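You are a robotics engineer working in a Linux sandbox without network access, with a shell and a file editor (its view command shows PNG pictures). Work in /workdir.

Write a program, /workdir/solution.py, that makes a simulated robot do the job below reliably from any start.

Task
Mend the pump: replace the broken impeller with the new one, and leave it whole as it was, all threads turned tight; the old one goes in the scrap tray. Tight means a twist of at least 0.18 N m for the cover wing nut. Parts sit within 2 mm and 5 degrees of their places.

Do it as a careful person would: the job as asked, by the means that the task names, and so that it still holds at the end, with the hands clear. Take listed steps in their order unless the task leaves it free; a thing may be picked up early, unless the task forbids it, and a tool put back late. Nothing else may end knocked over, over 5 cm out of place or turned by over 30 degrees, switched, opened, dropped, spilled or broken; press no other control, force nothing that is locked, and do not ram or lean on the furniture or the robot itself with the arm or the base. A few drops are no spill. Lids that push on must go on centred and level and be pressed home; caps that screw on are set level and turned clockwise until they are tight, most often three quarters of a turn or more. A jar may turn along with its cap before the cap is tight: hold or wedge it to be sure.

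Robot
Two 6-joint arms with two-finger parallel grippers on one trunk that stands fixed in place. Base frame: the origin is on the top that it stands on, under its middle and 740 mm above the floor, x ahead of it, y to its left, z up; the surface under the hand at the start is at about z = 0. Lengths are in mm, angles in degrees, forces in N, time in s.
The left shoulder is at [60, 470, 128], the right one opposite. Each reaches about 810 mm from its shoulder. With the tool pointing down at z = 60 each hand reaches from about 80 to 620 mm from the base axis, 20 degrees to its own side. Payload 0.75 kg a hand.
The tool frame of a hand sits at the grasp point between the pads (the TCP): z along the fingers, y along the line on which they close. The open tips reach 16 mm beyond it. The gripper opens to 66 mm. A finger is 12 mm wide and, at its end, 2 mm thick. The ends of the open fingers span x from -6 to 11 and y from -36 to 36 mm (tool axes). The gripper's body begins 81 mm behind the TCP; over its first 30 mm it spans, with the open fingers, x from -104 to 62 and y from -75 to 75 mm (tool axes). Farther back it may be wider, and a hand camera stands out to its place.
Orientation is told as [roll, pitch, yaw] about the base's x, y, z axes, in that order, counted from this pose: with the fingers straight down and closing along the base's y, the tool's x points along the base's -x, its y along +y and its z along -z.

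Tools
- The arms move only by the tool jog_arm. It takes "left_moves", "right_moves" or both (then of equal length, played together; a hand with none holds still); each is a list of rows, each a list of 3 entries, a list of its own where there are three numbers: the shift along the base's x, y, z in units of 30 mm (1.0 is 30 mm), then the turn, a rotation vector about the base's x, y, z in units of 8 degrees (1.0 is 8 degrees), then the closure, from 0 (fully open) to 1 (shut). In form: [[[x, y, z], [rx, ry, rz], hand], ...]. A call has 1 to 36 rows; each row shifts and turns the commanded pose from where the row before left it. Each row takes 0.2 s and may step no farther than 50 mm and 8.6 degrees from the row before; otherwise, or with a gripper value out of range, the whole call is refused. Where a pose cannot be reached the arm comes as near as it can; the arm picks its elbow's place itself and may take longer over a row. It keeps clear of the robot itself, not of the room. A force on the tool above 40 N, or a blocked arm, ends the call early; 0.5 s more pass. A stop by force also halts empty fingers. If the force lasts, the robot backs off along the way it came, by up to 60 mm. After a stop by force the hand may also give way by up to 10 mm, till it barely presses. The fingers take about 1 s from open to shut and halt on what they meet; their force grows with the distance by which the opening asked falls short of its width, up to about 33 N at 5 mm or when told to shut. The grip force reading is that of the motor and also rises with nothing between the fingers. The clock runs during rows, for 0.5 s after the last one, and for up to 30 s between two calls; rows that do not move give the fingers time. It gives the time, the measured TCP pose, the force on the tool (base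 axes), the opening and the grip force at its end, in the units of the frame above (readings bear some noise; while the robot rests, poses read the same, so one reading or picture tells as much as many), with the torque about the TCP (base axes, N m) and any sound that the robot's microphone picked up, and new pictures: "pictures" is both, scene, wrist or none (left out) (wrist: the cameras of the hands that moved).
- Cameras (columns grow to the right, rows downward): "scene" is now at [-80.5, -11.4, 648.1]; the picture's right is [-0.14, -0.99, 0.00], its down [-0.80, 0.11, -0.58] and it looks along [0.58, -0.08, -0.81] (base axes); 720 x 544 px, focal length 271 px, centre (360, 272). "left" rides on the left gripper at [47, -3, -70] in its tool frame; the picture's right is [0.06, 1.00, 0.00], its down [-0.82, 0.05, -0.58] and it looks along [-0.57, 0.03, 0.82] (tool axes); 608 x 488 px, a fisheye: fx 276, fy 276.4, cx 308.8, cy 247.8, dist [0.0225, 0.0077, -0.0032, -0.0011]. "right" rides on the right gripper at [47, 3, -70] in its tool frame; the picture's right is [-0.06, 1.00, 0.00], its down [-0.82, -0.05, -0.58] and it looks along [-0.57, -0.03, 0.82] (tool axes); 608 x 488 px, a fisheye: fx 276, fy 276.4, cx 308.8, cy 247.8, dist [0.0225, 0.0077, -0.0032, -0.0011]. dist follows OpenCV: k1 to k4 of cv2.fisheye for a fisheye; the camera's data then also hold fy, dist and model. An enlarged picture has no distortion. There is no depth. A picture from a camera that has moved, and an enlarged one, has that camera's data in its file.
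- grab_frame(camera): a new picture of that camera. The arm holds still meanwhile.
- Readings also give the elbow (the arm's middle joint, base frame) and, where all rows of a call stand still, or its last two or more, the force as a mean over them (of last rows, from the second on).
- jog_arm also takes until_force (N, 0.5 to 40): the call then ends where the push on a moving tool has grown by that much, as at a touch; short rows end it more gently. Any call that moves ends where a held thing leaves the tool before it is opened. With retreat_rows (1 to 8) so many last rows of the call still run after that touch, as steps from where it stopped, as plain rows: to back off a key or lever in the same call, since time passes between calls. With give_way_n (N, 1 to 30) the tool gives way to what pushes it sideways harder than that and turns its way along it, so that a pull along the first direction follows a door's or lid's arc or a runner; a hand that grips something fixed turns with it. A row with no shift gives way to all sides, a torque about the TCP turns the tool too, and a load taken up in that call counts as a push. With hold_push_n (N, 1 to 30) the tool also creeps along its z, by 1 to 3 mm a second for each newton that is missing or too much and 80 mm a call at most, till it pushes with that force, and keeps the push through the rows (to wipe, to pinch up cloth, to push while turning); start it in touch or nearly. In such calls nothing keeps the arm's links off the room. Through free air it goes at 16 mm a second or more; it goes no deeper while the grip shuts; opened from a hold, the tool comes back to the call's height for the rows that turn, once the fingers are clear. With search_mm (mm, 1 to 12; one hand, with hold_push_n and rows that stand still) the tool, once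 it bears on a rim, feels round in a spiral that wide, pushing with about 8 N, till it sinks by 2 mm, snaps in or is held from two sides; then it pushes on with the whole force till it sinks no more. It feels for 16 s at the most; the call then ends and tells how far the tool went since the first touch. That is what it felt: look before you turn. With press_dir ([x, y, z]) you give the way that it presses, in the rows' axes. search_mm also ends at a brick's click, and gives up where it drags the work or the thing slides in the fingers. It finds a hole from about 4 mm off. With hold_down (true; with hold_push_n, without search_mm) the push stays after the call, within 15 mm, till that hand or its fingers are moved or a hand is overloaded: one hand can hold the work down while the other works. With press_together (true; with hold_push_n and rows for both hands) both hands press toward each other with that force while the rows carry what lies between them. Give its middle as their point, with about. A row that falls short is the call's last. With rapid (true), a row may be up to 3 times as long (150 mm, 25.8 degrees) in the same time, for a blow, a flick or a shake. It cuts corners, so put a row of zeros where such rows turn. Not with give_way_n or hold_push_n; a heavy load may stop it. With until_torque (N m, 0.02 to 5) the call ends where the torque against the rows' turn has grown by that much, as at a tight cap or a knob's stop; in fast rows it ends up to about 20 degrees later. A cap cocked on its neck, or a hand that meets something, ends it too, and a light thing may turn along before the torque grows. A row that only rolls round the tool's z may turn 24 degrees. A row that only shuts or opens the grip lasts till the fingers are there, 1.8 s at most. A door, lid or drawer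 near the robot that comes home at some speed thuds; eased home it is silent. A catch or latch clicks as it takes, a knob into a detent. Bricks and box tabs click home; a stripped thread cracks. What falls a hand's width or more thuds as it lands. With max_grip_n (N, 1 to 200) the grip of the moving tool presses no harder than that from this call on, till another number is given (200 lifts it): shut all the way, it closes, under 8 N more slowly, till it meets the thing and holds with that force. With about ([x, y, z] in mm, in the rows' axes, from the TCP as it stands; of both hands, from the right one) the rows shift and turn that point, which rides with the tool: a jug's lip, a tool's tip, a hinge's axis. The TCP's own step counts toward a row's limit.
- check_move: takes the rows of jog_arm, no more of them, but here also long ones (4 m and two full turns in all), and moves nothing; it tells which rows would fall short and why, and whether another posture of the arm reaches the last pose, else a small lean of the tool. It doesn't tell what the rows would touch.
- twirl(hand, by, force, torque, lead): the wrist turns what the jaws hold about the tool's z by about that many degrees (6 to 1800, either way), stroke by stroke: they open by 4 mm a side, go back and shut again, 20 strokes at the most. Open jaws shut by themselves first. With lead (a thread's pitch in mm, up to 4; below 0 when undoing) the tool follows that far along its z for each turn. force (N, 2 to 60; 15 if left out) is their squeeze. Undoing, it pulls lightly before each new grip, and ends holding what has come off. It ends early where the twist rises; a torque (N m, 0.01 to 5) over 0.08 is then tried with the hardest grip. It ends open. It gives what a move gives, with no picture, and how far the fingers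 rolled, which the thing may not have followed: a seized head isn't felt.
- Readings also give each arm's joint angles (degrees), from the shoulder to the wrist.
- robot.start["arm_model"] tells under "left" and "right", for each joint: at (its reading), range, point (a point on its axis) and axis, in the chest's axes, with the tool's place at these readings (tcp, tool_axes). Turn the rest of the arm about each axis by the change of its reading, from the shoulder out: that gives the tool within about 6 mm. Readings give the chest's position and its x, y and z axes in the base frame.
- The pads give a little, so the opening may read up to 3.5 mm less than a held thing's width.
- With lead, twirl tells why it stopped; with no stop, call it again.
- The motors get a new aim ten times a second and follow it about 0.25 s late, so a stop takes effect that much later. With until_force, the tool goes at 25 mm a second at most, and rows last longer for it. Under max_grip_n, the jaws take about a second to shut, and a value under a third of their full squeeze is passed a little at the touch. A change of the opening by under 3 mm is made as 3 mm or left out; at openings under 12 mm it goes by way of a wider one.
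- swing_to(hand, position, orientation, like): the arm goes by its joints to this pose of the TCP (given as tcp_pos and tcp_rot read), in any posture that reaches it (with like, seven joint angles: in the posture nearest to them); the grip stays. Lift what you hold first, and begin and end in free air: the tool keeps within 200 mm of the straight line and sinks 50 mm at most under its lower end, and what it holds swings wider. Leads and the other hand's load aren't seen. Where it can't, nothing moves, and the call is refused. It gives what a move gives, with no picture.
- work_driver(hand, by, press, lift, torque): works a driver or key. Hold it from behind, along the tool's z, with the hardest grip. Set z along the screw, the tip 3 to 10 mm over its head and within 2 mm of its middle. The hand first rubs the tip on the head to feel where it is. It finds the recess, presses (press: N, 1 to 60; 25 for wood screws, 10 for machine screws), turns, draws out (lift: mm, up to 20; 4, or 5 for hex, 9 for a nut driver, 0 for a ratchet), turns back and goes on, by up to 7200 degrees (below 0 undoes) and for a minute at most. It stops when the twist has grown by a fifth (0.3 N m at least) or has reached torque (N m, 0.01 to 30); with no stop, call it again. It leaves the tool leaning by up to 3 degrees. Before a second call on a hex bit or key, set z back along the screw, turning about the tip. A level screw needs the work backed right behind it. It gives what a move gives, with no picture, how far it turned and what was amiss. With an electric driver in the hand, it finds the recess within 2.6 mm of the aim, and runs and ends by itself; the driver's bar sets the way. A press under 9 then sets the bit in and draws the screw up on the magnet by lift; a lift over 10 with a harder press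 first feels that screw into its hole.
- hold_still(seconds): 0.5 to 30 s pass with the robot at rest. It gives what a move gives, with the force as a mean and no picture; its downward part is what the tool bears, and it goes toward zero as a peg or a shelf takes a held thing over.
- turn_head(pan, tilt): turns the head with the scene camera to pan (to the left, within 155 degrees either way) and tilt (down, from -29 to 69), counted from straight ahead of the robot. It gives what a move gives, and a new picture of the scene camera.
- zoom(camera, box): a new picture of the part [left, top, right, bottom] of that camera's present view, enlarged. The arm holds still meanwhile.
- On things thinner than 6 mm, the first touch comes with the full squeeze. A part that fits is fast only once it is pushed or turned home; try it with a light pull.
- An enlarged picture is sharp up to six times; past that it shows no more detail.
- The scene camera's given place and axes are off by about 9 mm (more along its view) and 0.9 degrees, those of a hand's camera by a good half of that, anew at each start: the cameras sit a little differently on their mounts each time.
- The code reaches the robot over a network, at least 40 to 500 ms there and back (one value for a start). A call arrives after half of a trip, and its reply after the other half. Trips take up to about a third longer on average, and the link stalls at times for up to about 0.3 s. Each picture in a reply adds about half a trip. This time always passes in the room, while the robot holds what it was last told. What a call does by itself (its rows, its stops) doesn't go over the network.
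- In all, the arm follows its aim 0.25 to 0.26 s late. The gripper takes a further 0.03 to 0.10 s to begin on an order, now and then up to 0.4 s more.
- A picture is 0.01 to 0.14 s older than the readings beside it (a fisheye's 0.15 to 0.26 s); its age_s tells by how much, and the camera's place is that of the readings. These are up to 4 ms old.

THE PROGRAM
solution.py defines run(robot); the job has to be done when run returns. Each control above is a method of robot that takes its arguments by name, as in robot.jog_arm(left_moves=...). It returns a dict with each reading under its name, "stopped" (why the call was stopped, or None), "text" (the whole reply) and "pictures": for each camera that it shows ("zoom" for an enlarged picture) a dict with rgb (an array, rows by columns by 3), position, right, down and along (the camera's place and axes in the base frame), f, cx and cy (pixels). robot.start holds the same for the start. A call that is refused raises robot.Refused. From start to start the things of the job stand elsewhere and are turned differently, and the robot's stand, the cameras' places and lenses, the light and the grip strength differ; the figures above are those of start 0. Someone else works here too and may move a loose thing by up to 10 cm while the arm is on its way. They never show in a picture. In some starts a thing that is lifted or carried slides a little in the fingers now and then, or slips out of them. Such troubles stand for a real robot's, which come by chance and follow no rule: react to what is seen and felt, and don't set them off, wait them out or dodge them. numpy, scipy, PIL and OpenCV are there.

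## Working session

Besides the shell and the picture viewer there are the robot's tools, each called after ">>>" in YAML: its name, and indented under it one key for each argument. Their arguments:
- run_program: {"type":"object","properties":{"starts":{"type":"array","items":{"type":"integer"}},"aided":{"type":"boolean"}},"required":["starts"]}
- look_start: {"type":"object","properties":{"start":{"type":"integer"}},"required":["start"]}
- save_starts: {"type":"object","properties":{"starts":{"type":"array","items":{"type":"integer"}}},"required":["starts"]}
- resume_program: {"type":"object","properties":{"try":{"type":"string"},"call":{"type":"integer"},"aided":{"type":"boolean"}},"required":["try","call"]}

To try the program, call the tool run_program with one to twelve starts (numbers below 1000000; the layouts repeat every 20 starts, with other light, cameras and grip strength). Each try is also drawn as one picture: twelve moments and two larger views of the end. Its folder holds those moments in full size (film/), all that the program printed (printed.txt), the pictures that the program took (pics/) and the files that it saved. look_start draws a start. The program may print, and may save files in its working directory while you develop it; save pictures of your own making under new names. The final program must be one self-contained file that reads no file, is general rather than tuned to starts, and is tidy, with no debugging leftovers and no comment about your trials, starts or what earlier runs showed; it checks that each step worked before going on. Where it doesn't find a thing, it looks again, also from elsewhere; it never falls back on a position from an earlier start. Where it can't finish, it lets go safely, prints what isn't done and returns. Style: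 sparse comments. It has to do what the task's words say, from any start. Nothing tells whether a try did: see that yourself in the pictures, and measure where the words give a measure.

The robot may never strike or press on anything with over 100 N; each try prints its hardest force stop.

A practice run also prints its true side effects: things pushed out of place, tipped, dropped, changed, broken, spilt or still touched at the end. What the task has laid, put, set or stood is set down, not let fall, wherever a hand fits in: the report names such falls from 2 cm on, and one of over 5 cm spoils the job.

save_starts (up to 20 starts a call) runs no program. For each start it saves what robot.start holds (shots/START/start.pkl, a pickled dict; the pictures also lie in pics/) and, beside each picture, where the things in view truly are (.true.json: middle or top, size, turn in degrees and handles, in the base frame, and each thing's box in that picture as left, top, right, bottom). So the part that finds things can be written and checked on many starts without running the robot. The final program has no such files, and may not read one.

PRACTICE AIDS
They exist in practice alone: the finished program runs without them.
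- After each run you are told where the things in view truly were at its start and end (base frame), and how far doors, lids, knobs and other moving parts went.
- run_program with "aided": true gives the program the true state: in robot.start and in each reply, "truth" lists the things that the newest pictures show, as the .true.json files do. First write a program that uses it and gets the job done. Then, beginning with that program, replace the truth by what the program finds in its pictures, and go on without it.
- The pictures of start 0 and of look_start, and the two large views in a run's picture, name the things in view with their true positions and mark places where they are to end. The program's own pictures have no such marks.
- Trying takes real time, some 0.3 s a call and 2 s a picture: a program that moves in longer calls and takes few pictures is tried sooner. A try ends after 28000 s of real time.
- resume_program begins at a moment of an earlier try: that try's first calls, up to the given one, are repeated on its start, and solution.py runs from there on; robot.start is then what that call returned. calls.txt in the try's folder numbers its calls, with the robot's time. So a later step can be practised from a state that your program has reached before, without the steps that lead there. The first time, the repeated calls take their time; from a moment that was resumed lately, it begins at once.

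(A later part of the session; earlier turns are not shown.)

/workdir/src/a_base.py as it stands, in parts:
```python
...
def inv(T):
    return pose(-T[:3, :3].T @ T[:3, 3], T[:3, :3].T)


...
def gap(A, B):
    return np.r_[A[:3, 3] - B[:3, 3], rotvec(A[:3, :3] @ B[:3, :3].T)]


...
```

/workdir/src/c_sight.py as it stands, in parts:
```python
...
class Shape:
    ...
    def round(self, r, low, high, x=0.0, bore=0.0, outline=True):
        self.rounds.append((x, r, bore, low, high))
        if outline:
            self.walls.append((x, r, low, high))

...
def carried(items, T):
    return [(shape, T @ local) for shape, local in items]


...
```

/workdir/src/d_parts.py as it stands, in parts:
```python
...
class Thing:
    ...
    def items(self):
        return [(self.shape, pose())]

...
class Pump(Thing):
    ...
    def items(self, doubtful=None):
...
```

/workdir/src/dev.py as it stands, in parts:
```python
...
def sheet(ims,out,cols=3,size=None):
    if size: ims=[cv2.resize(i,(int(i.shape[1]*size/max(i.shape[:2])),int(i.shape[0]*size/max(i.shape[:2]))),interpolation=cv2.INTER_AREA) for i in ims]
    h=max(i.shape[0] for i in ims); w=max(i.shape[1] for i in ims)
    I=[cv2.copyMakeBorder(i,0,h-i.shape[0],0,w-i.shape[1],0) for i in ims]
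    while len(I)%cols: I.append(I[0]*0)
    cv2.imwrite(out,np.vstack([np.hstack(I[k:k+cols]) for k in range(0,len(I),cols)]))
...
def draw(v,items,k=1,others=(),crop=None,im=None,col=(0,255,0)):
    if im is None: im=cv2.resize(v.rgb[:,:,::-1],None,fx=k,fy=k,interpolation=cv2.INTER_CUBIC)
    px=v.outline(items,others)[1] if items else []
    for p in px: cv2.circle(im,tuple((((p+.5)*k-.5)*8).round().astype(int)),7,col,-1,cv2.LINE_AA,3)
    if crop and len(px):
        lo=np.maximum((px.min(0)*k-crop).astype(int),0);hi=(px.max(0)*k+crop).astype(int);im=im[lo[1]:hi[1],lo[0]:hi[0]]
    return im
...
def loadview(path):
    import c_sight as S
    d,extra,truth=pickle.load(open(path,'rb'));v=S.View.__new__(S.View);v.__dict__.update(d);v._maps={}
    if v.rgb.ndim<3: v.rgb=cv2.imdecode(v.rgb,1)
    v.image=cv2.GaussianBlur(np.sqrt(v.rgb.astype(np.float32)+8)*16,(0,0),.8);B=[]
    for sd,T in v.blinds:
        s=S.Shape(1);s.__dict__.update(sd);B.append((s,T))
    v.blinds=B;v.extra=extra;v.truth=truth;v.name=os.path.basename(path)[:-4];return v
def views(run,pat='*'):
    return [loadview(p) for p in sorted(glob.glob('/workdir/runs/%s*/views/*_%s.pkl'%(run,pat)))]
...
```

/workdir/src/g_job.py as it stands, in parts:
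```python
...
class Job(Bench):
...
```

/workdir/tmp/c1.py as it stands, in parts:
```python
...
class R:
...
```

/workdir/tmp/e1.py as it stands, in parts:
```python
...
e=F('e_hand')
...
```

View /workdir/runs/043_start79/film.png

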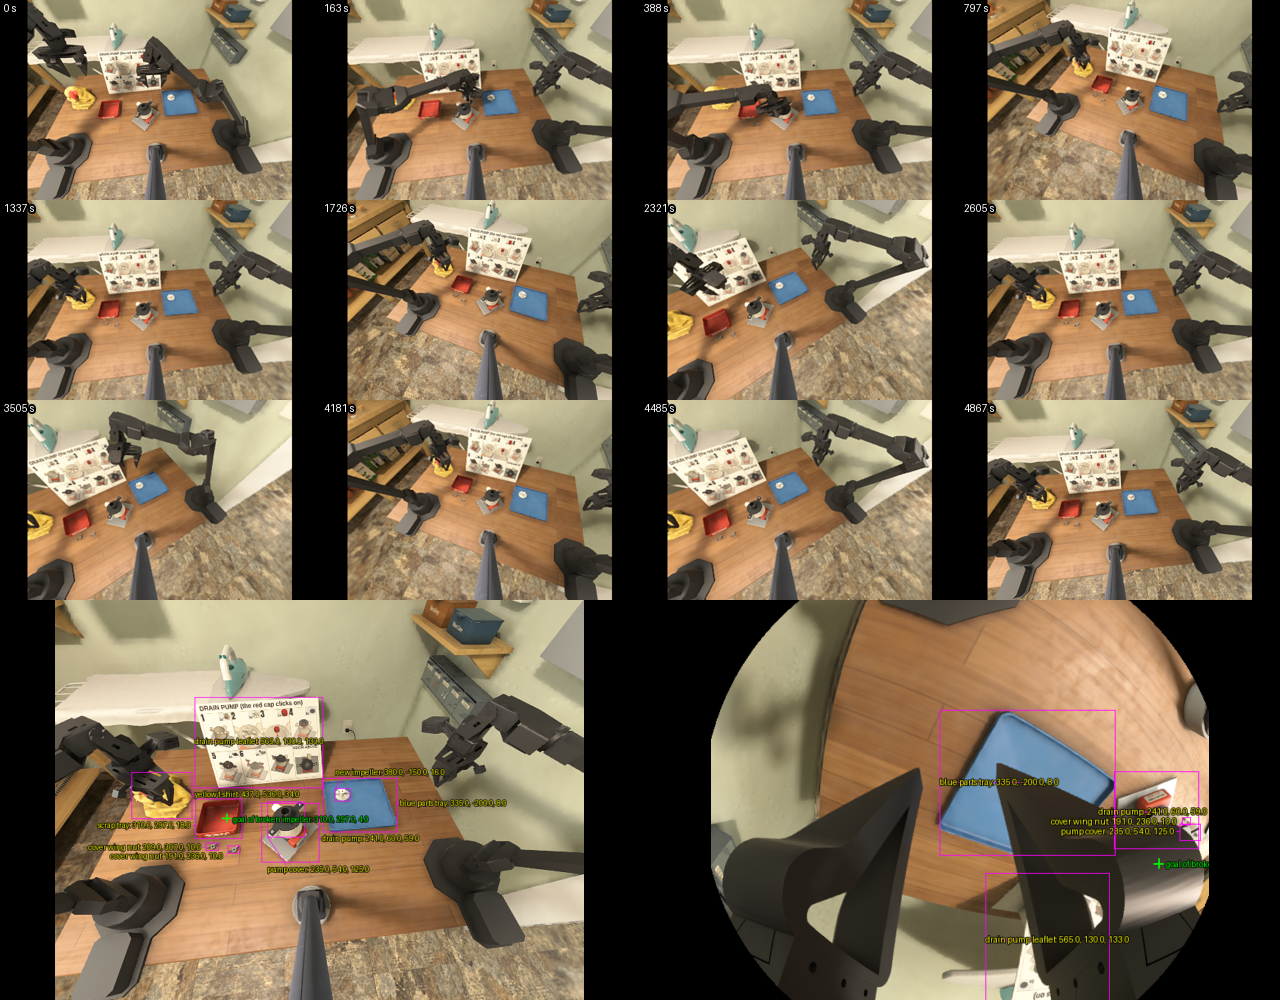

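```bash
cd /workdir && sed -n 360,374p runs/043_start79/calls.txt; ls runs/043_start79/pics | grep -E "^3[5-7]" | grep png; python3 - <<'E'
import cv2,numpy as np,glob
fs=sorted(glob.glob('runs/043_start79/pics/3[67]*_scene.png'))[:2]
print(fs)
ims=[cv2.resize(cv2.imread(f)[170:350,250:430],(720,720),interpolation=cv2.INTER_CUBIC) for f in fs]
cv2.imwrite('tmp/a.jpg',np.hstack(ims))
E
grep -c "left the tool" runs/*/log.txt | grep -v ":0"
```

```text
360 546.7 s swing_to
361 547.6 s swing_to
362 548.7 s swing_to
363 550.1 s jog_arm
364 551.0 s swing_to
365 552.1 s swing_to
366 552.4 s grab_frame
367 554.4 s jog_arm
368 555.4 s swing_to
369 556.3 s jog_arm
370 560.5 s jog_arm
371 560.8 s grab_frame
372 562.9 s zoom
373 563.9 s zoom
374 565.1 s zoom
357_zoom.png
370_zoom.png
[]
runs/031_start5/log.txt:2
runs/036_start54/log.txt:2
runs/043_start79/log.txt:2Traceback (most recent call last):
  File "<stdin>", line 5, in <module>
    return _nx.concatenate(arrs, 1, dtype=dtype, casting=casting)
           ~~~~~~~~~~~~~~~^^^^^^^^^^^^^^^^^^^^^^^^^^^^^^^^^^^^^^^
ValueError: need at least one array to concatenate
```

View /workdir/tmp/a.jpg

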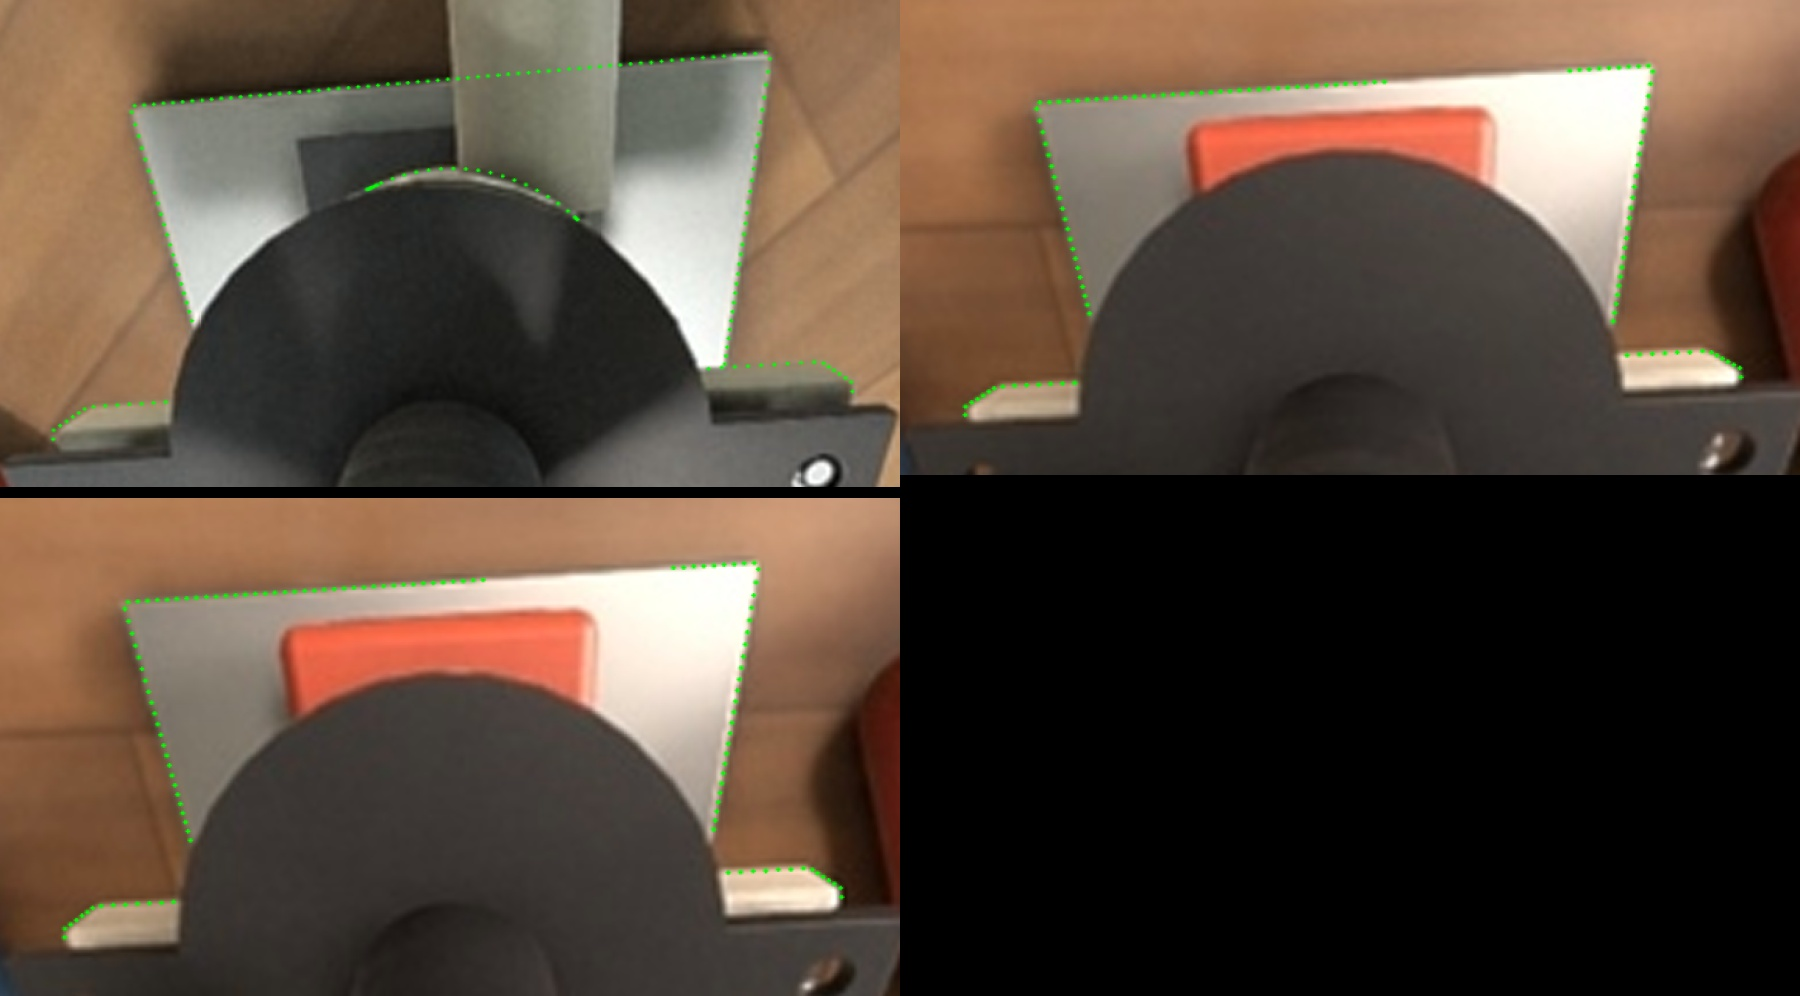

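```bash
cd /workdir && for r in 031_start5 036_start54; do grep -B6 -A4 "STOPPED.*left the tool" runs/$r/log.txt | grep -v "trim " | cut -c1-170; echo; done; cat src/dev.py | sed -n 1,94p | grep -n "^def \|^class " ; cat > tmp/t3.py <<'E'
from c1 import *
v=[v for v in views('043_start79','spot')]
print(len(v))
fs=sorted(glob.glob('runs/043_start79/views/03[5-7]*'));print(fs[:8])
ims=[]
for f in [f for f in fs if 'spot' in f]:
    w=loadview(f);ims.append(cv2.resize(w.rgb[170:350,250:430],(720,720),interpolation=cv2.INTER_CUBIC)[...,::-1])
cv2.imwrite('tmp/a.jpg',np.hstack(ims))
E
python3 tmp/t3.py
```

```text
[122 181] stroke 180 14.4 [-3.17 -3.    0.59 -0.37  0.37] -0.11 2 z 4.826848299833074
[123 182] tug 0.43223188661009354 [ 2.93  0.89  7.29 -0.47 -0.31  0.3 ] [ -2.5   8.1 -17.1]
[126 184] STOPPED jog_arm stopped in row 3 (left hand): the force on the tool passed its limit at 40 N (the readings are from after the stop); the commanded pose is now t
[126 184] TROUBLE stopped in row 3 (left hand): the force on the tool passed its limit at 40 N (the readings are from after the stop); the commanded pose is now the measu
[132 189] STOPPED jog_arm stopped in row 4 (left hand): the force on the tool passed its limit at 40 N (the readings are from after the stop); the commanded pose is now t
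[132 189] TROUBLE stopped in row 4 (left hand): the force on the tool passed its limit at 40 N (the readings are from after the stop); the commanded pose is now the measu
[138 193] STOPPED jog_arm stopped in row 1 (left hand): the held thing left the tool; the commanded pose is now the measured one
[138 193] TROUBLE stopped in row 1 (left hand): the held thing left the tool; the commanded pose is now the measured one
[140 198] END wall 311

[165 304] STEP 2 take off the wing nut wall 816
[169 314] pump 0.84 [-0.19 -0.71  0.42  0.01  0.08  1.55]
[170 314] part wing nut 0.98 [ 0.1   0.03  0.54 -0.21 -0.06  0.01]
[171 317] settled 0 [-0.01 -0.07 -0.23  0.19  0.09 -0.09]
[174 321] settled 0 [ 0.18  0.41  0.61  0.02  0.01 -0.07]
[176 323] grip wing nut 14.4 [-0.37  0.2  -0.98  0.12  0.12  0.09] 0
[177 325] STOPPED swing_to stopped (left hand): the held thing left the tool; the commanded pose is now the measured one
[177 325] TROUBLE stopped (left hand): the held thing left the tool; the commanded pose is now the measured one
[186 336] pump 0.75 [ 3.91 -3.3   0.52 -0.17  0.02  5.97]
[187 336] part wing nut 0.98 [  0.18  -0.17  -0.8    0.05  -0.22 -45.8 ]
[188 340] settled 0 [-0.36 -0.46  1.78 -0.2   0.12 -0.24]

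2:def loadpic(path):
8:def sheet(ims,out,cols=3,size=None):
14:def refine(builder,G,keys,views,Ts,masks,iters=3,Rs=(3,2),R=2.5,verbose=True):
36:def plot(series,w=600,h=300,title=''):
47:def draw(v,items,k=1,others=(),crop=None,im=None,col=(0,255,0)):
54:def refine2(G,keys,obs,iters=4,reach=(1.5,1,.7,.5),prior=3.,show=True):
81:def loadview(path):
89:def views(run,pat='*'):
91:def label(im,t):
93:def show(vs,out='tmp/a.jpg',cols=4,size=450,gamma=.8):
11
['runs/043_start79/views/0352_part.pkl', 'runs/043_start79/views/0353_spot.pkl', 'runs/043_start79/views/0355_pump.pkl', 'runs/043_start79/views/0366_spot.pkl', 'runs/043_start79/views/0372_examine.pkl', 'runs/043_start79/views/0373_examine.pkl', 'runs/043_start79/views/0374_examine.pkl', 'runs/043_start79/views/0375_examine.pkl']
```

View /workdir/tmp/a.jpg

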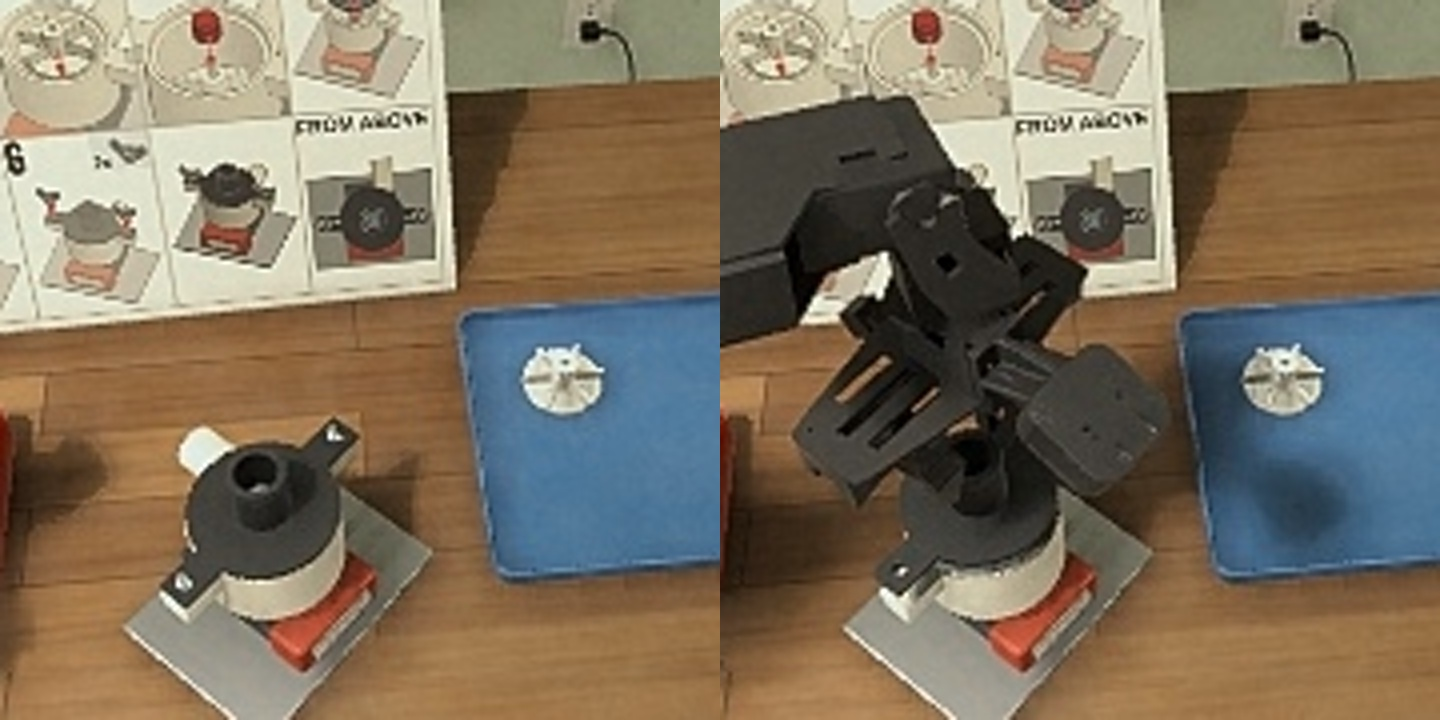

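```bash
cd /workdir && ./lg 043_start85 11 12 "trim |crept|examine|settled|stance" | head -60
```

```text
[689 1095] STEP 11 fit the wing nut wall 2171
[692 1106] part wing nut 0.87 [0.03 -0.34 -0. 0.13 -0.13 -0.09]
[701 1118] grip wing nut 14.4 [0.27 0.67 -0.42 0.06 -0.16 -0.06] 2
[704 1120] held wing nut 0.97 [-0.54 0.37 -0.14 -0.09 -0.34 -0.17] width 14.4
[706 1126] held wing nut 0.97 [-0.13 0.03 -0.06 0.09 -0.59 -0.26] width 14.4
[707 1126] pump 0.68 [0.32 0.2 0.65 -0.27 -0.22 0.05]
[708 1126] stud 0.89 [0.34 -0.18 0. 0. 0. -0.]
[719 1142] approach wing nut 1 1.38 7 [0.51 0.2 7.61 0.04 -0.19 -0.17] [-3. -5.4 3.1]
[721 1144] rests [0.47 0.21 7.67 0.04 -0.19 -0.17]
[727 1155] started False [0.83 -5.68 6.78 -1.24 0.44 -320.06] [4.8 8.6 18.1] [-0.15 0.28 0.02]
[728 1156] tug 0.86 [0.61 0.89 8.96 1.02 -0.66 -0.09] [1.7 0.5 -5.1]
[729 1157] tug 0.87 [1.12 1.8 18.11 2.02 -1.25 -0.09] [0.9 1.7 -5.2]
[733 1165] held wing nut 0.93 [0.23 -0.1 -0.73 1.15 1.88 -4.44] width 14.4
[734 1165] pump 0.72 [0.5 -0.12 0.94 -0.14 -0.19 -0.18]
[735 1165] stud 0.9 [0.18 0.2 0. 0. -0. -0.]
[740 1174] approach wing nut 2 0.79 1 [-0.34 0.66 7.31 0.06 0.21 -0.14] [-9.2 -13.6 -1.5]
[742 1176] rests [-0.18 0.75 7.4 -0.02 0.27 -0.13]
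[748 1187] started False [-4.56 1.34 5.98 -0.46 0.88 -319.35] [9.4 16.8 17.8] [-0.05 0.1 0.03]
[749 1188] tug 0.93 [0.32 -0.07 9.72 0.83 -0.46 -0.15] [1.8 3.3 -3.2]
[750 1189] tug 0.87 [0.39 1.06 18.86 1.72 -1. -0.11] [0.2 1.3 -4.9]
[754 1197] held wing nut 0.99 [-0.86 0.17 -0.92 -0.16 -12.03 -17.22] width 13.7
[757 1204] held wing nut 0.98 [-0.06 -0.02 -0.12 0.11 -0.26 0.1] width 13.7
[760 1209] lay wing nut [0.92 2.49 1.92 0.34 -0.21 -0.04]
[764 1212] part wing nut 0.9 [1.1 -0.67 0.71 0.16 -0.04 0.15]
[764 1212] TROUBLE the wing nut lay askew in the fingers
[775 1227] part wing nut 0.87 [0.26 -0.19 0.78 0.39 0.02 0.04]
[783 1238] grip wing nut 14.4 [0.47 -0.23 -0.11 -0.42 0.14 0.13] 1
[786 1240] held wing nut 0.87 [-1. -0.17 0.33 0.31 -0.85 0.35] width 14.4
[788 1246] held wing nut 0.98 [-0.11 0.02 0.03 0.02 -0.06 -0.24] width 14.4
[789 1246] pump 0.68 [-0.16 0.21 1.08 -0.15 -0.2 0.04]
[790 1246] stud 0.93 [0.3 -0.1 0. 0. -0. -0.]
[797 1257] approach wing nut 3 1.01 3 [-0.32 0.24 7.35 -0.07 -0.05 -0.05] [-5.5 -8.3 1.8]
[799 1259] rests [-0.25 0.34 7.37 -0.08 -0.04 -0.05]
[805 1270] started False [-15.99 -1.23 -0.2 -2.23 2.4 -319.54] [3.8 8.6 13.5] [-0.1 0.16 0.]
[806 1271] tug 0.79 [0.65 0.44 8.05 0.76 -0.62 -0.11] [1.5 1.3 -4.8]
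[807 1272] tug 0.86 [1.14 1.52 16.93 1.74 -1.17 -0.06] [0.3 1.2 -4.4]
[811 1280] held wing nut 0.91 [-1.81 -0.18 -2.56 7.97 -32.69 -23.13] width 13.7
[814 1288] held wing nut 0.92 [-0.89 0.18 -0.32 -1.23 -5.14 -0.76] width 13.7
[817 1292] lay wing nut [0.53 0.88 0.37 0.29 -0.21 0.05]
[821 1296] part wing nut 0.88 [0.96 -0. 0.64 0.01 -0.16 -0.09]
[821 1296] TROUBLE the wing nut lay askew in the fingers
[832 1311] part wing nut 0.9 [0.57 -0. 0.72 0.39 0.08 -0.19]
[840 1322] grip wing nut 14.4 [0.29 -0.17 0.24 -0.36 0.09 0.] 1
[843 1324] held wing nut 0.87 [-1.19 0.01 -0.02 0.29 -0.89 0.43] width 14.4
[845 1329] held wing nut 0.96 [-0.08 0.04 0.01 -0.08 0.07 -0.32] width 14.4
[846 1329] pump 0.66 [-0.02 -0.81 -0.16 0.22 -0.03 0.02]
[847 1329] stud 0.89 [0.05 0.68 0. 0. 0. 0.]
[856 1343] approach wing nut 4 1.18 5 [-0.01 0.08 8.4 -0.3 0.05 0.01] [-1.2 -3.1 5.7]
[858 1345] rests [0.24 0.47 8.47 -0.6 0.24 -0.02]
[864 1356] started False [1.65 -10.8 4.21 -3.48 0.83 -318.95] [-2.6 -2.3 16.4] [-0.09 0.15 0.1]
[865 1357] tug 0.92 [0.47 1.23 9.45 1.1 -0.66 -0.25] [1.7 0.8 -4.5]
[866 1358] tug 1.09 [0.98 1.92 20.71 2.16 -1.36 -0.24] [5.4 7.8 -1.]
[870 1366] held wing nut 0.87 [2.49 -0.01 -2.48 -4.13 25.79 -22.37] width 13.7
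[873 1374] held wing nut 0.8 [-0.12 -0.02 0.09 0.02 0.17 -0.01] width 13.7
[876 1380] lay wing nut [2.78 3.83 5.62 1.26 -0.91 -0.2]
[876 1380] TROUBLE something lies under the wing nut
[888 1393] held wing nut 0.81 [-0.09 0.01 0.09 0.06 -0.13 0.17] width 13.7
[891 1397] held wing nut 0.78 [0.07 0.02 -0.1 -0.13 0.06 0.01] width 13.7
[894 1403] lay wing nut [1.68 4.38 5.62 1.31 -0.62 0.22]
[894 1403] TROUBLE something lies under the wing nut
```

```bash
cd /workdir && grep -B7 "TROUBLE" runs/043_start86/log.txt | grep -v "trim \|crept" | sed -E 's/([0-9]\.[0-9]{2})[0-9]+/\1/g; s/ +/ /g; s/\[ /[/g; s/ \]/]/g' | cut -c1-150; echo; grep -B14 "TROUBLE" runs/043_start84/log.txt | grep -v "trim \|crept" | head -32 | sed -E 's/([0-9]\.[0-9]{2})[0-9]+/\1/g; s/ +/ /g; s/\[ /[/g; s/ \]/]/g' | cut -c1-150
```

```text
[71 116] part wing nut 0.97 [0.22 0.1 0.23 -0.38 -0.05 -1.11]
[73 118] settled 2 [0.08 0.12 0.69 0.27 0.53 0.1]
[78 124] stroke 181 3.0 [-9.49 -5.94 0.46 -0.57 0.58] -0.09 2 z 1.91
[81 130] part wing nut 0.31 [-2.79 -5.4 0.77 -0.08 0.13 -67.08]
[81 130] TROUBLE the wing nut is not to be seen on its stud
--
[119 178] part wing nut 0.89 [0.02 -0.3 0.07 -0.39 0.06 2.86]
[121 180] settled 2 [-0.59 -0.25 -0.33 0.4 0.5 -0.23]
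[125 186] stroke 129 9.6 [-7.17 -3.63 0.58 -0.09 0.4] -0.15 2 z 2.78
[128 190] part wing nut 0.3 [1.66 -6.78 -0.14 -0.21 -0.07 41.91]
[128 190] TROUBLE the wing nut is not to be seen on its stud
--
[152 217] settled 4 [-0.44 -0.72 1.17 0.29 0.59 0.11]
[158 225] stroke 205 9.6 [-6.07 -2.76 0.52 -0.02 0.33] -0.05 4 z 3.33
[161 230] part wing nut 0.33 [-4.58 -4.09 -1.82 0.13 -0.18 -21.56]
[161 230] TROUBLE the wing nut is not to be seen on its stud

[354 503] part wing nut 0.83 [-0.76 0.6 0.97 -0.16 -0.29 0.08]
[354 503] CHECKPOINT 03
[354 503] STEP 3 take off the cover wall 1110
[358 512] pump 0.73 [8.13 -0.6 0.12 0.27 0.39 7.33]
[359 515] settled 0 [0.69 0.34 2.16 0.34 -0.32 0.25]
[362 518] settled 0 [-0.26 0.29 -0.53 0.15 0.06 0.07]
[364 520] grip cover 30.9 [-0.15 -0.3 1.82 -0.14 -0.01 -0.02] 0
[369 526] held cover 0.36 [2.74 4.1 3.16 -2.99 0.37 -6.42] width 30.7
[373 532] TROUBLE the right arm is held back
[386 545] held cover 0.54 [2.76 1.85 6.79 -1.84 1.54 -6.66] width 30.7
[397 557] settled 10 [-0.11 -2.07 -4.02 -0.3 0.14 0.2]
[399 559] lay cover [-0.29 3.76 6.21 1.35 0.2 -0.46]
[399 559] TROUBLE something lies under the cover
--
[610 822] settled 2 [-0.07 0.08 -0.02 0.01 0.04 0.04]
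[611 823] approach lint screen 2 0.31 2 [-0.41 0.44 2.78 -0.12 -0. 0.06] [-5.7 -10.7 8.3]
[613 824] push 3 0.58 [4. 8. 20.6] 12.5 [299.39 -28.73 127.26 3. 0.19 87.23]
[614 825] push 6 0.63 [-1. -0.3 18.] 12.5 [299.37 -28.67 127.31 2.96 0.09 87.21]
[620 832] held lint screen 0.88 [0.79 -0.05 -0.26 0.15 4.17 -1.22] width 12.5
[623 837] held lint screen 0.86 [0.05 0. -0.1 -0.04 0.11 -0.] width 12.5
[625 840] settled 1 [-0.03 -0.02 -0.23 -0.12 0.03 -0.11]
[627 842] lay lint screen [0.22 0.48 1.29 0.03 -0.12 -0.1]
[631 845] part lint screen 0.93 [-0.04 -2.24 0.84 0.25 0.1 2.05]
[631 845] TROUBLE the lint screen lay askew in the fingers
--
[681 901] settled 5 [-0.07 -0.35 1.11 -0.08 -0.08 0.06]
[682 902] approach lint screen 4 1.02 5 [-1.26 1.17 2.93 0.12 0.21 0.06] [-4.1 -5.4 9.2]
[684 904] push 3 0.65 [4. 7.8 20.1] 12.6 [299.76 -27.31 127.1 4.67 0.1 95.89]
[685 905] push 6 0.62 [4.8 6.5 22.6] 12.5 [299.74 -27.34 127.07 4.69 0.05 95.9]
[690 910] held lint screen 0.93 [0.82 -0.33 -0.39 1.49 4.09 -0.74] width 12.5
[693 915] held lint screen 0.87 [0.05 0.04 -0.09 -0.21 0.09 0.] width 12.5
[695 918] settled 1 [0.61 0.36 0.68 0.17 -0.17 0.02]
```

```bash
cd /workdir && ./lg 043_start84 3 3 "trim |crept|examine|stance" | sed -n 5,22p; ls runs/043_start84 runs/038_start54; sed -n 81,94p src/dev.py; cat > tmp/t3.py <<'E'
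from c1 import *
j=Job(R(0))
ims=[]
for f in sorted(glob.glob('runs/043_start84/views/0[34]*_held.pkl'))[1:5]:
    v=loadview(f);e=v.extra;print(f,e['thing'],e['quality'])
    if e['thing']=='Cover': ims.append(draw(v,carried(j.cover.items(),e['T'])))
sheet(ims,'tmp/a.jpg',3,600)
E
python3 tmp/t3.py
```

```text
[364 520] grip cover 30.9 [-0.15 -0.3 1.82 -0.14 -0.01 -0.02] 0
[369 526] held cover 0.36 [2.74 4.1 3.16 -2.99 0.37 -6.42] width 30.7
[373 532] TROUBLE the right arm is held back
[386 545] held cover 0.54 [2.76 1.85 6.79 -1.84 1.54 -6.66] width 30.7
[397 557] settled 10 [-0.11 -2.07 -4.02 -0.3 0.14 0.2]
[399 559] lay cover [-0.29 3.76 6.21 1.35 0.2 -0.46]
[399 559] TROUBLE something lies under the cover
[412 573] held cover 0.9 [3.23 -0.47 4.04 -0.09 1.4 -12.64] width 29.8
[414 577] settled 1 [0.12 -0.56 0.78 0.02 -0.04 -0.01]
[416 578] lay cover [0. 0.51 2.22 0.12 -0.04 0.07]
[420 581] part cover 0.87 [0.45 -1.98 1.54 0.19 0.09 3.5]
runs/038_start54:
calls.txt
ck_01.pkl
ck_02.pkl
ck_03.pkl
ck_04.pkl
ck_05.pkl
ck_06.pkl
ck_07.pkl
ck_08.pkl
ck_09.pkl
ck_10.pkl
ck_11.pkl
ck_12.pkl
ck_13.pkl
film
film.png
log.txt
pics
printed.txt
solution.py
views

runs/043_start84:
calls.txt
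ck_01.pkl
ck_02.pkl
ck_03.pkl
ck_04.pkl
ck_05.pkl
ck_06.pkl
ck_07.pkl
ck_08.pkl
ck_09.pkl
ck_10.pkl
ck_11.pkl
ck_12.pkl
ck_13.pkl
film
film.png
log.txt
pics
printed.txt
solution.py
views
def loadview(path):
    import c_sight as S
    d,extra,truth=pickle.load(open(path,'rb'));v=S.View.__new__(S.View);v.__dict__.update(d);v._maps={}
    if v.rgb.ndim<3: v.rgb=cv2.imdecode(v.rgb,1)
    v.image=cv2.GaussianBlur(np.sqrt(v.rgb.astype(np.float32)+8)*16,(0,0),.8);B=[]
    for sd,T in v.blinds:
        s=S.Shape(1);s.__dict__.update(sd);B.append((s,T))
    v.blinds=B;v.extra=extra;v.truth=truth;v.name=os.path.basename(path)[:-4];return v
def views(run,pat='*'):
    return [loadview(p) for p in sorted(glob.glob('/workdir/runs/%s*/views/*_%s.pkl'%(run,pat)))]
def label(im,t):
    im=np.ascontiguousarray(im);cv2.putText(im,t,(3,14),0,.5,(0,0,0),3);cv2.putText(im,t,(3,14),0,.5,(255,255,255),1);return im
def show(vs,out='tmp/a.jpg',cols=4,size=450,gamma=.8):
    sheet([label(cv2.resize((255*(v.rgb[:,:,::-1]/255.)**gamma).astype(np.uint8),None,fx=size/max(v.size),fy=size/max(v.size),interpolation=cv2.INTER_AREA),v.name) for v in vs],out,cols)
runs/043_start84/views/0369_held.pkl Cover 0.3568904593639576
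runs/043_start84/views/0386_held.pkl Cover 0.5400696864111498
runs/043_start84/views/0412_held.pkl Cover 0.9010989010989011
runs/043_start84/views/0437_held.pkl Screen 0.7545691906005222
```

View /workdir/tmp/a.jpg

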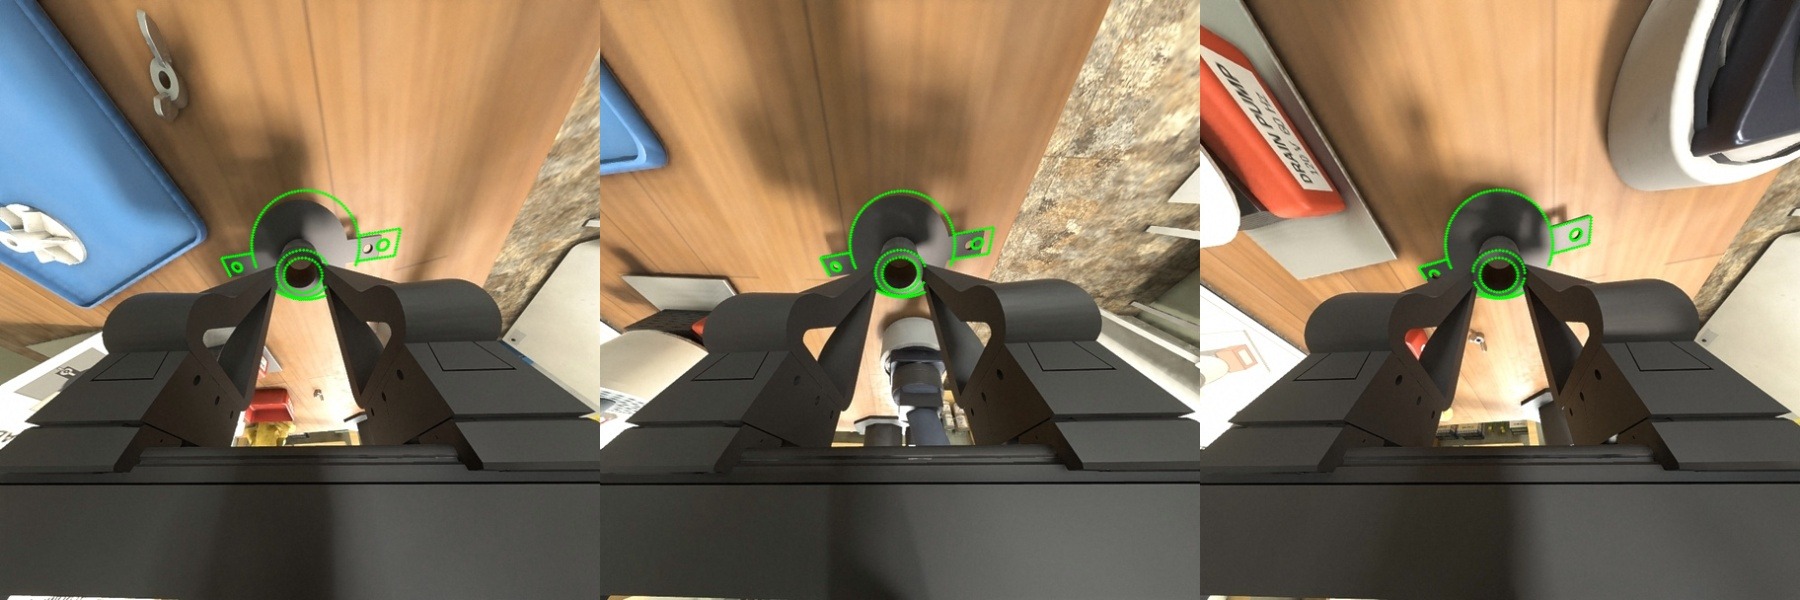

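```bash
cd /workdir && cat > tmp/t4.py <<'E'
import re,glob,sys
num=lambda s:[float(x) for x in re.findall(r'-?\d+\.?\d*(?:e-?\d+)?',s)]
for f in sorted(glob.glob('runs/03[68]*/log.txt')+glob.glob('runs/04[03]*/log.txt')):
    pushed=False;out=[];step=''
    for l in open(f):
        if '] ' not in l: continue
        b=l.split('] ',1)[1]
        if b.startswith('STEP'): step=b.split()[1]
        if b.startswith(('push','rests','press','pull','lay ','tug','INJ')): pushed=True
        if b.startswith('held'):
            n=num(b)
            if not pushed and (n[0]<.6 or n[1]**2+n[2]**2+n[3]**2>6 or abs(n[4])>3 or abs(n[5])>3 or (abs(n[6])>5 and 'cap' not in b and 'broken' not in b)): out.append('%s:%s q%.1f %s'%(step,b[5:9],n[0],[round(x) for x in n[1:7]]))
            pushed=False
        if b.startswith('grip'): pushed=False
    if out: print(f[5:17],' | '.join(out))
E
python3 tmp/t4.py; grep -h "started" runs/03[68]*/log.txt | sed -E 's/.*started (True|False) \[ *([-0-9.]+) +([-0-9.]+) +([-0-9.]+).*/\2 \3 \4/' | awk '{printf "%.1f/%.1f ", sqrt($1*$1+$2*$2), $3}'
```

```text
036_start44/ 4:lint q0.7 [0, 0, -1, 0, 1, -6] | 11:wing q0.6 [1, 0, -1, 6, 4, -5]
036_start48/ 11:wing q0.9 [0, 0, 0, -1, -1, 5]
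036_start50/ 5:red  q0.7 [0, 0, 0, 0, -4, 0] | 8:red  q0.7 [0, 0, -1, 0, -5, 0]
036_start51/ 5:red  q0.9 [0, 0, 1, 0, 3, 0]
036_start52/ 12:wing q0.9 [0, 0, 0, 0, 0, -8]
036_start57/ 11:wing q0.6 [0, 1, 1, -6, 6, 5] | 12:wing q0.5 [0, -1, 0, 4, -2, 4] | 12:wing q0.5 [0, -1, 0, 2, -1, 4] | 12:wing q0.5 [0, -1, 0, 2, 0, 4] | 12:wing q0.5 [0, 0, 0, 0, 1, 2] | 12:wing q0.5 [0, -1, 0, 3, -2, 6] | 12:wing q0.4 [0, -1, 0, 1, 0, 2]
038_start54/ 11:wing q1.0 [0, 0, 0, 0, 0, 5]
038_start57/ 3:cove q0.9 [-1, 1, -3, 0, 0, 0]
038_start58/ 4:lint q0.9 [0, 1, -1, -1, 0, -7]
038_start59/ 3:cove q0.8 [0, 0, 3, 0, 0, -8] | 9:lint q0.8 [1, 0, 1, 0, 0, -6] | 11:wing q0.9 [0, 0, 0, -1, 0, 7]
040_start64/ 11:wing q0.9 [-1, 0, 2, 1, 2, -22]
040_start68/ 7:new  q0.8 [0, 0, 0, 0, 0, -5]
040_start69/ 9:lint q0.9 [0, 0, 0, 0, 0, -6] | 11:wing q0.9 [0, 0, 0, 1, 0, -12]
040_start70/ 7:new  q0.8 [0, 0, 0, 0, 0, -5]
040_start74/ 4:lint q0.8 [-1, 0, 0, 0, 0, -6]
043_start117 11:wing q0.9 [0, 0, 0, 0, 0, 13]
043_start76/ 4:lint q0.8 [-2, 1, -1, 0, 0, 0] | 5:red  q0.7 [0, 0, -1, 0, -5, 0]
043_start80/ 4:lint q0.8 [-3, 0, -2, 0, 0, 0]
043_start81/ 10:cove q0.7 [0, 0, 1, 0, 0, -27] | 11:wing q0.9 [0, 0, 0, 0, 1, 21]
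043_start83/ 10:cove q0.7 [0, 0, 1, 0, 0, -27] | 11:wing q1.0 [0, 0, 0, 0, 0, 11]
043_start84/ 3:cove q0.4 [3, 4, 3, -3, 0, -6] | 3:cove q0.5 [3, 2, 7, -2, 2, -7] | 9:lint q0.8 [-2, 0, -1, 0, 0, 0] | 11:wing q0.9 [-3, 0, 1, 1, 0, -22]
043_start85/ 11:wing q0.9 [-1, 0, 0, -1, -5, -1]
043_start86/ 4:lint q0.9 [-2, 0, 0, 0, 0, -6]
043_start87/ 4:lint q0.8 [-3, 0, -1, 0, 0, 0]
043_start97/ 9:lint q0.9 [2, 2, -1, -1, 0, -6] | 11:wing q0.9 [2, 1, 0, 0, 0, 0]
0.2/5.0 0.1/4.4 0.1/4.2 1.0/3.7 0.7/2.9 0.4/4.3 0.5/4.6 0.9/4.3 0.3/4.8 1.2/3.8 0.5/3.7 0.8/4.6 0.5/4.7 0.4/4.0 0.1/4.6 0.5/4.8 0.6/4.7 0.8/3.8 0.9/4.1 0.8/4.9 0.8/1.2 1.4/5.0 1.0/4.3 0.1/4.9 0.7/4.3 0.6/4.3 0.5/4.5 0.6/4.2 0.2/4.8 0.2/4.4 0.1/3.5 0.6/4.3 0.6/4.4 0.5/5.2 2.0/4.6 0.5/5.1 0.3/3.9 0.6/4.1 0.4/4.7 0.5/4.4 1.6/4.7 0.5/3.7 0.5/4.6 
```

```bash
cd /workdir && ./lg 043_start81 10 10 "trim |crept|examine|stance|settled" | head -14;./lg 043_start83 10 10 "trim |crept|examine|stance|settled" | head -8; cat > tmp/t3.py <<'E'
from c1 import *
j=Job(R(0))
ims=[]
for r in ('043_start81','043_start83'):
  vs=[v for v in views(r,'held') if v.extra['thing']=='Cover']
  for v in vs[1:4]:
    e=v.extra;print(v.name,e['thing'],e['quality'],gap(inv(e['tool'])@e['T'],e['grasp']))
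    im=draw(v,carried(j.cover.items(),e['T']));h,w=im.shape[:2];ims.append(im[h//5:h*3//5,w*3//10:w*7//10])
sheet(ims,'tmp/a.jpg',3,520)
E
python3 tmp/t3.py
```

```text
[558 802] STEP 10 fit the cover wall 1598
[560 809] part cover 0.81 [-0.4 0.12 -0.1 0.1 0.05 0.04]
[568 818] grip cover 30.8 [0.34 0.86 0.07 0.06 -0.04 -0.13] 2
[571 820] held cover 0.82 [-0.84 -0.67 -0.03 -0.25 0.32 0.17] width 30.8
[573 826] held cover 0.66 [0.47 -0.24 1.11 0.16 0.32 -27.26] width 30.8
[574 826] pump 0.76 [0.03 0.01 0.69 -0.01 -0.08 0.08]
[591 846] approach cover 1 0.68 13 [0.01 0.89 9.14 -0.35 0.27 0.13] [-1.4 -2.4 1.8]
[594 848] down [0.37 0.89 -0.26 -0.14 0.19 0.15] [14.3 20.1 4.4]
[598 852] part cover 0.87 [0.69 0.94 0.17 -0.16 0.23 -22.75]
[599 852] pump 0.86 [0.2 0.13 0.88 0.06 -0. -0.03]
[599 852] seated cover [0.56 -0.77 -0.71 0.27 0.06 -22.54] -22.53
[599 852] TROUBLE the cover does not sit in its place
[601 855] part cover 0.88 [-0.2 0.12 0.73 0.01 -0.01 0.01]
[602 855] pump 0.83 [0.09 0.38 0.16 -0.14 0.14 0.19]
[567 763] STEP 10 fit the cover wall 1593
[569 769] part cover 0.86 [-0.09 -0.2 -0.13 -0.17 0.02 0.02]
[575 776] grip cover 30.9 [-0. -0.79 -1.47 -0.51 0.06 0.01] 0
[578 778] held cover 0.88 [1.42 0.68 -0.23 0.02 0.11 0.05] width 30.9
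[580 783] held cover 0.72 [-0.05 -0.04 1.02 0.24 -0.09 -27.21] width 30.8
[581 783] pump 0.73 [-0.22 0.17 0.7 0.11 -0.22 0.04]
[587 793] approach cover 1 0.55 2 [0.16 -0.22 6.99 -0.96 0.1 -0.08] [-2.8 -5.3 -0.8]
[590 796] down [0.12 -0.14 -0.29 -0.2 0.17 -0.1] [7.9 17.2 2.]
0571_held Cover 0.8222996515679443 [-0.84 -0.67 -0.03 -0.25  0.32  0.17]
0573_held Cover 0.6594827586206896 [  0.47  -0.24   1.11   0.16   0.32 -27.26]
0617_held Cover 0.8090277777777778 [ 1.03 -1.11 -1.62 -0.14  0.45 -0.17]
0578_held Cover 0.8772563176895307 [ 1.42  0.68 -0.23  0.02  0.11  0.05]
0580_held Cover 0.7236842105263158 [ -0.05  -0.04   1.02   0.24  -0.09 -27.21]
0610_held Cover 0.897887323943662 [ 1.86  1.04 -0.38  0.34  0.05  0.06]
```

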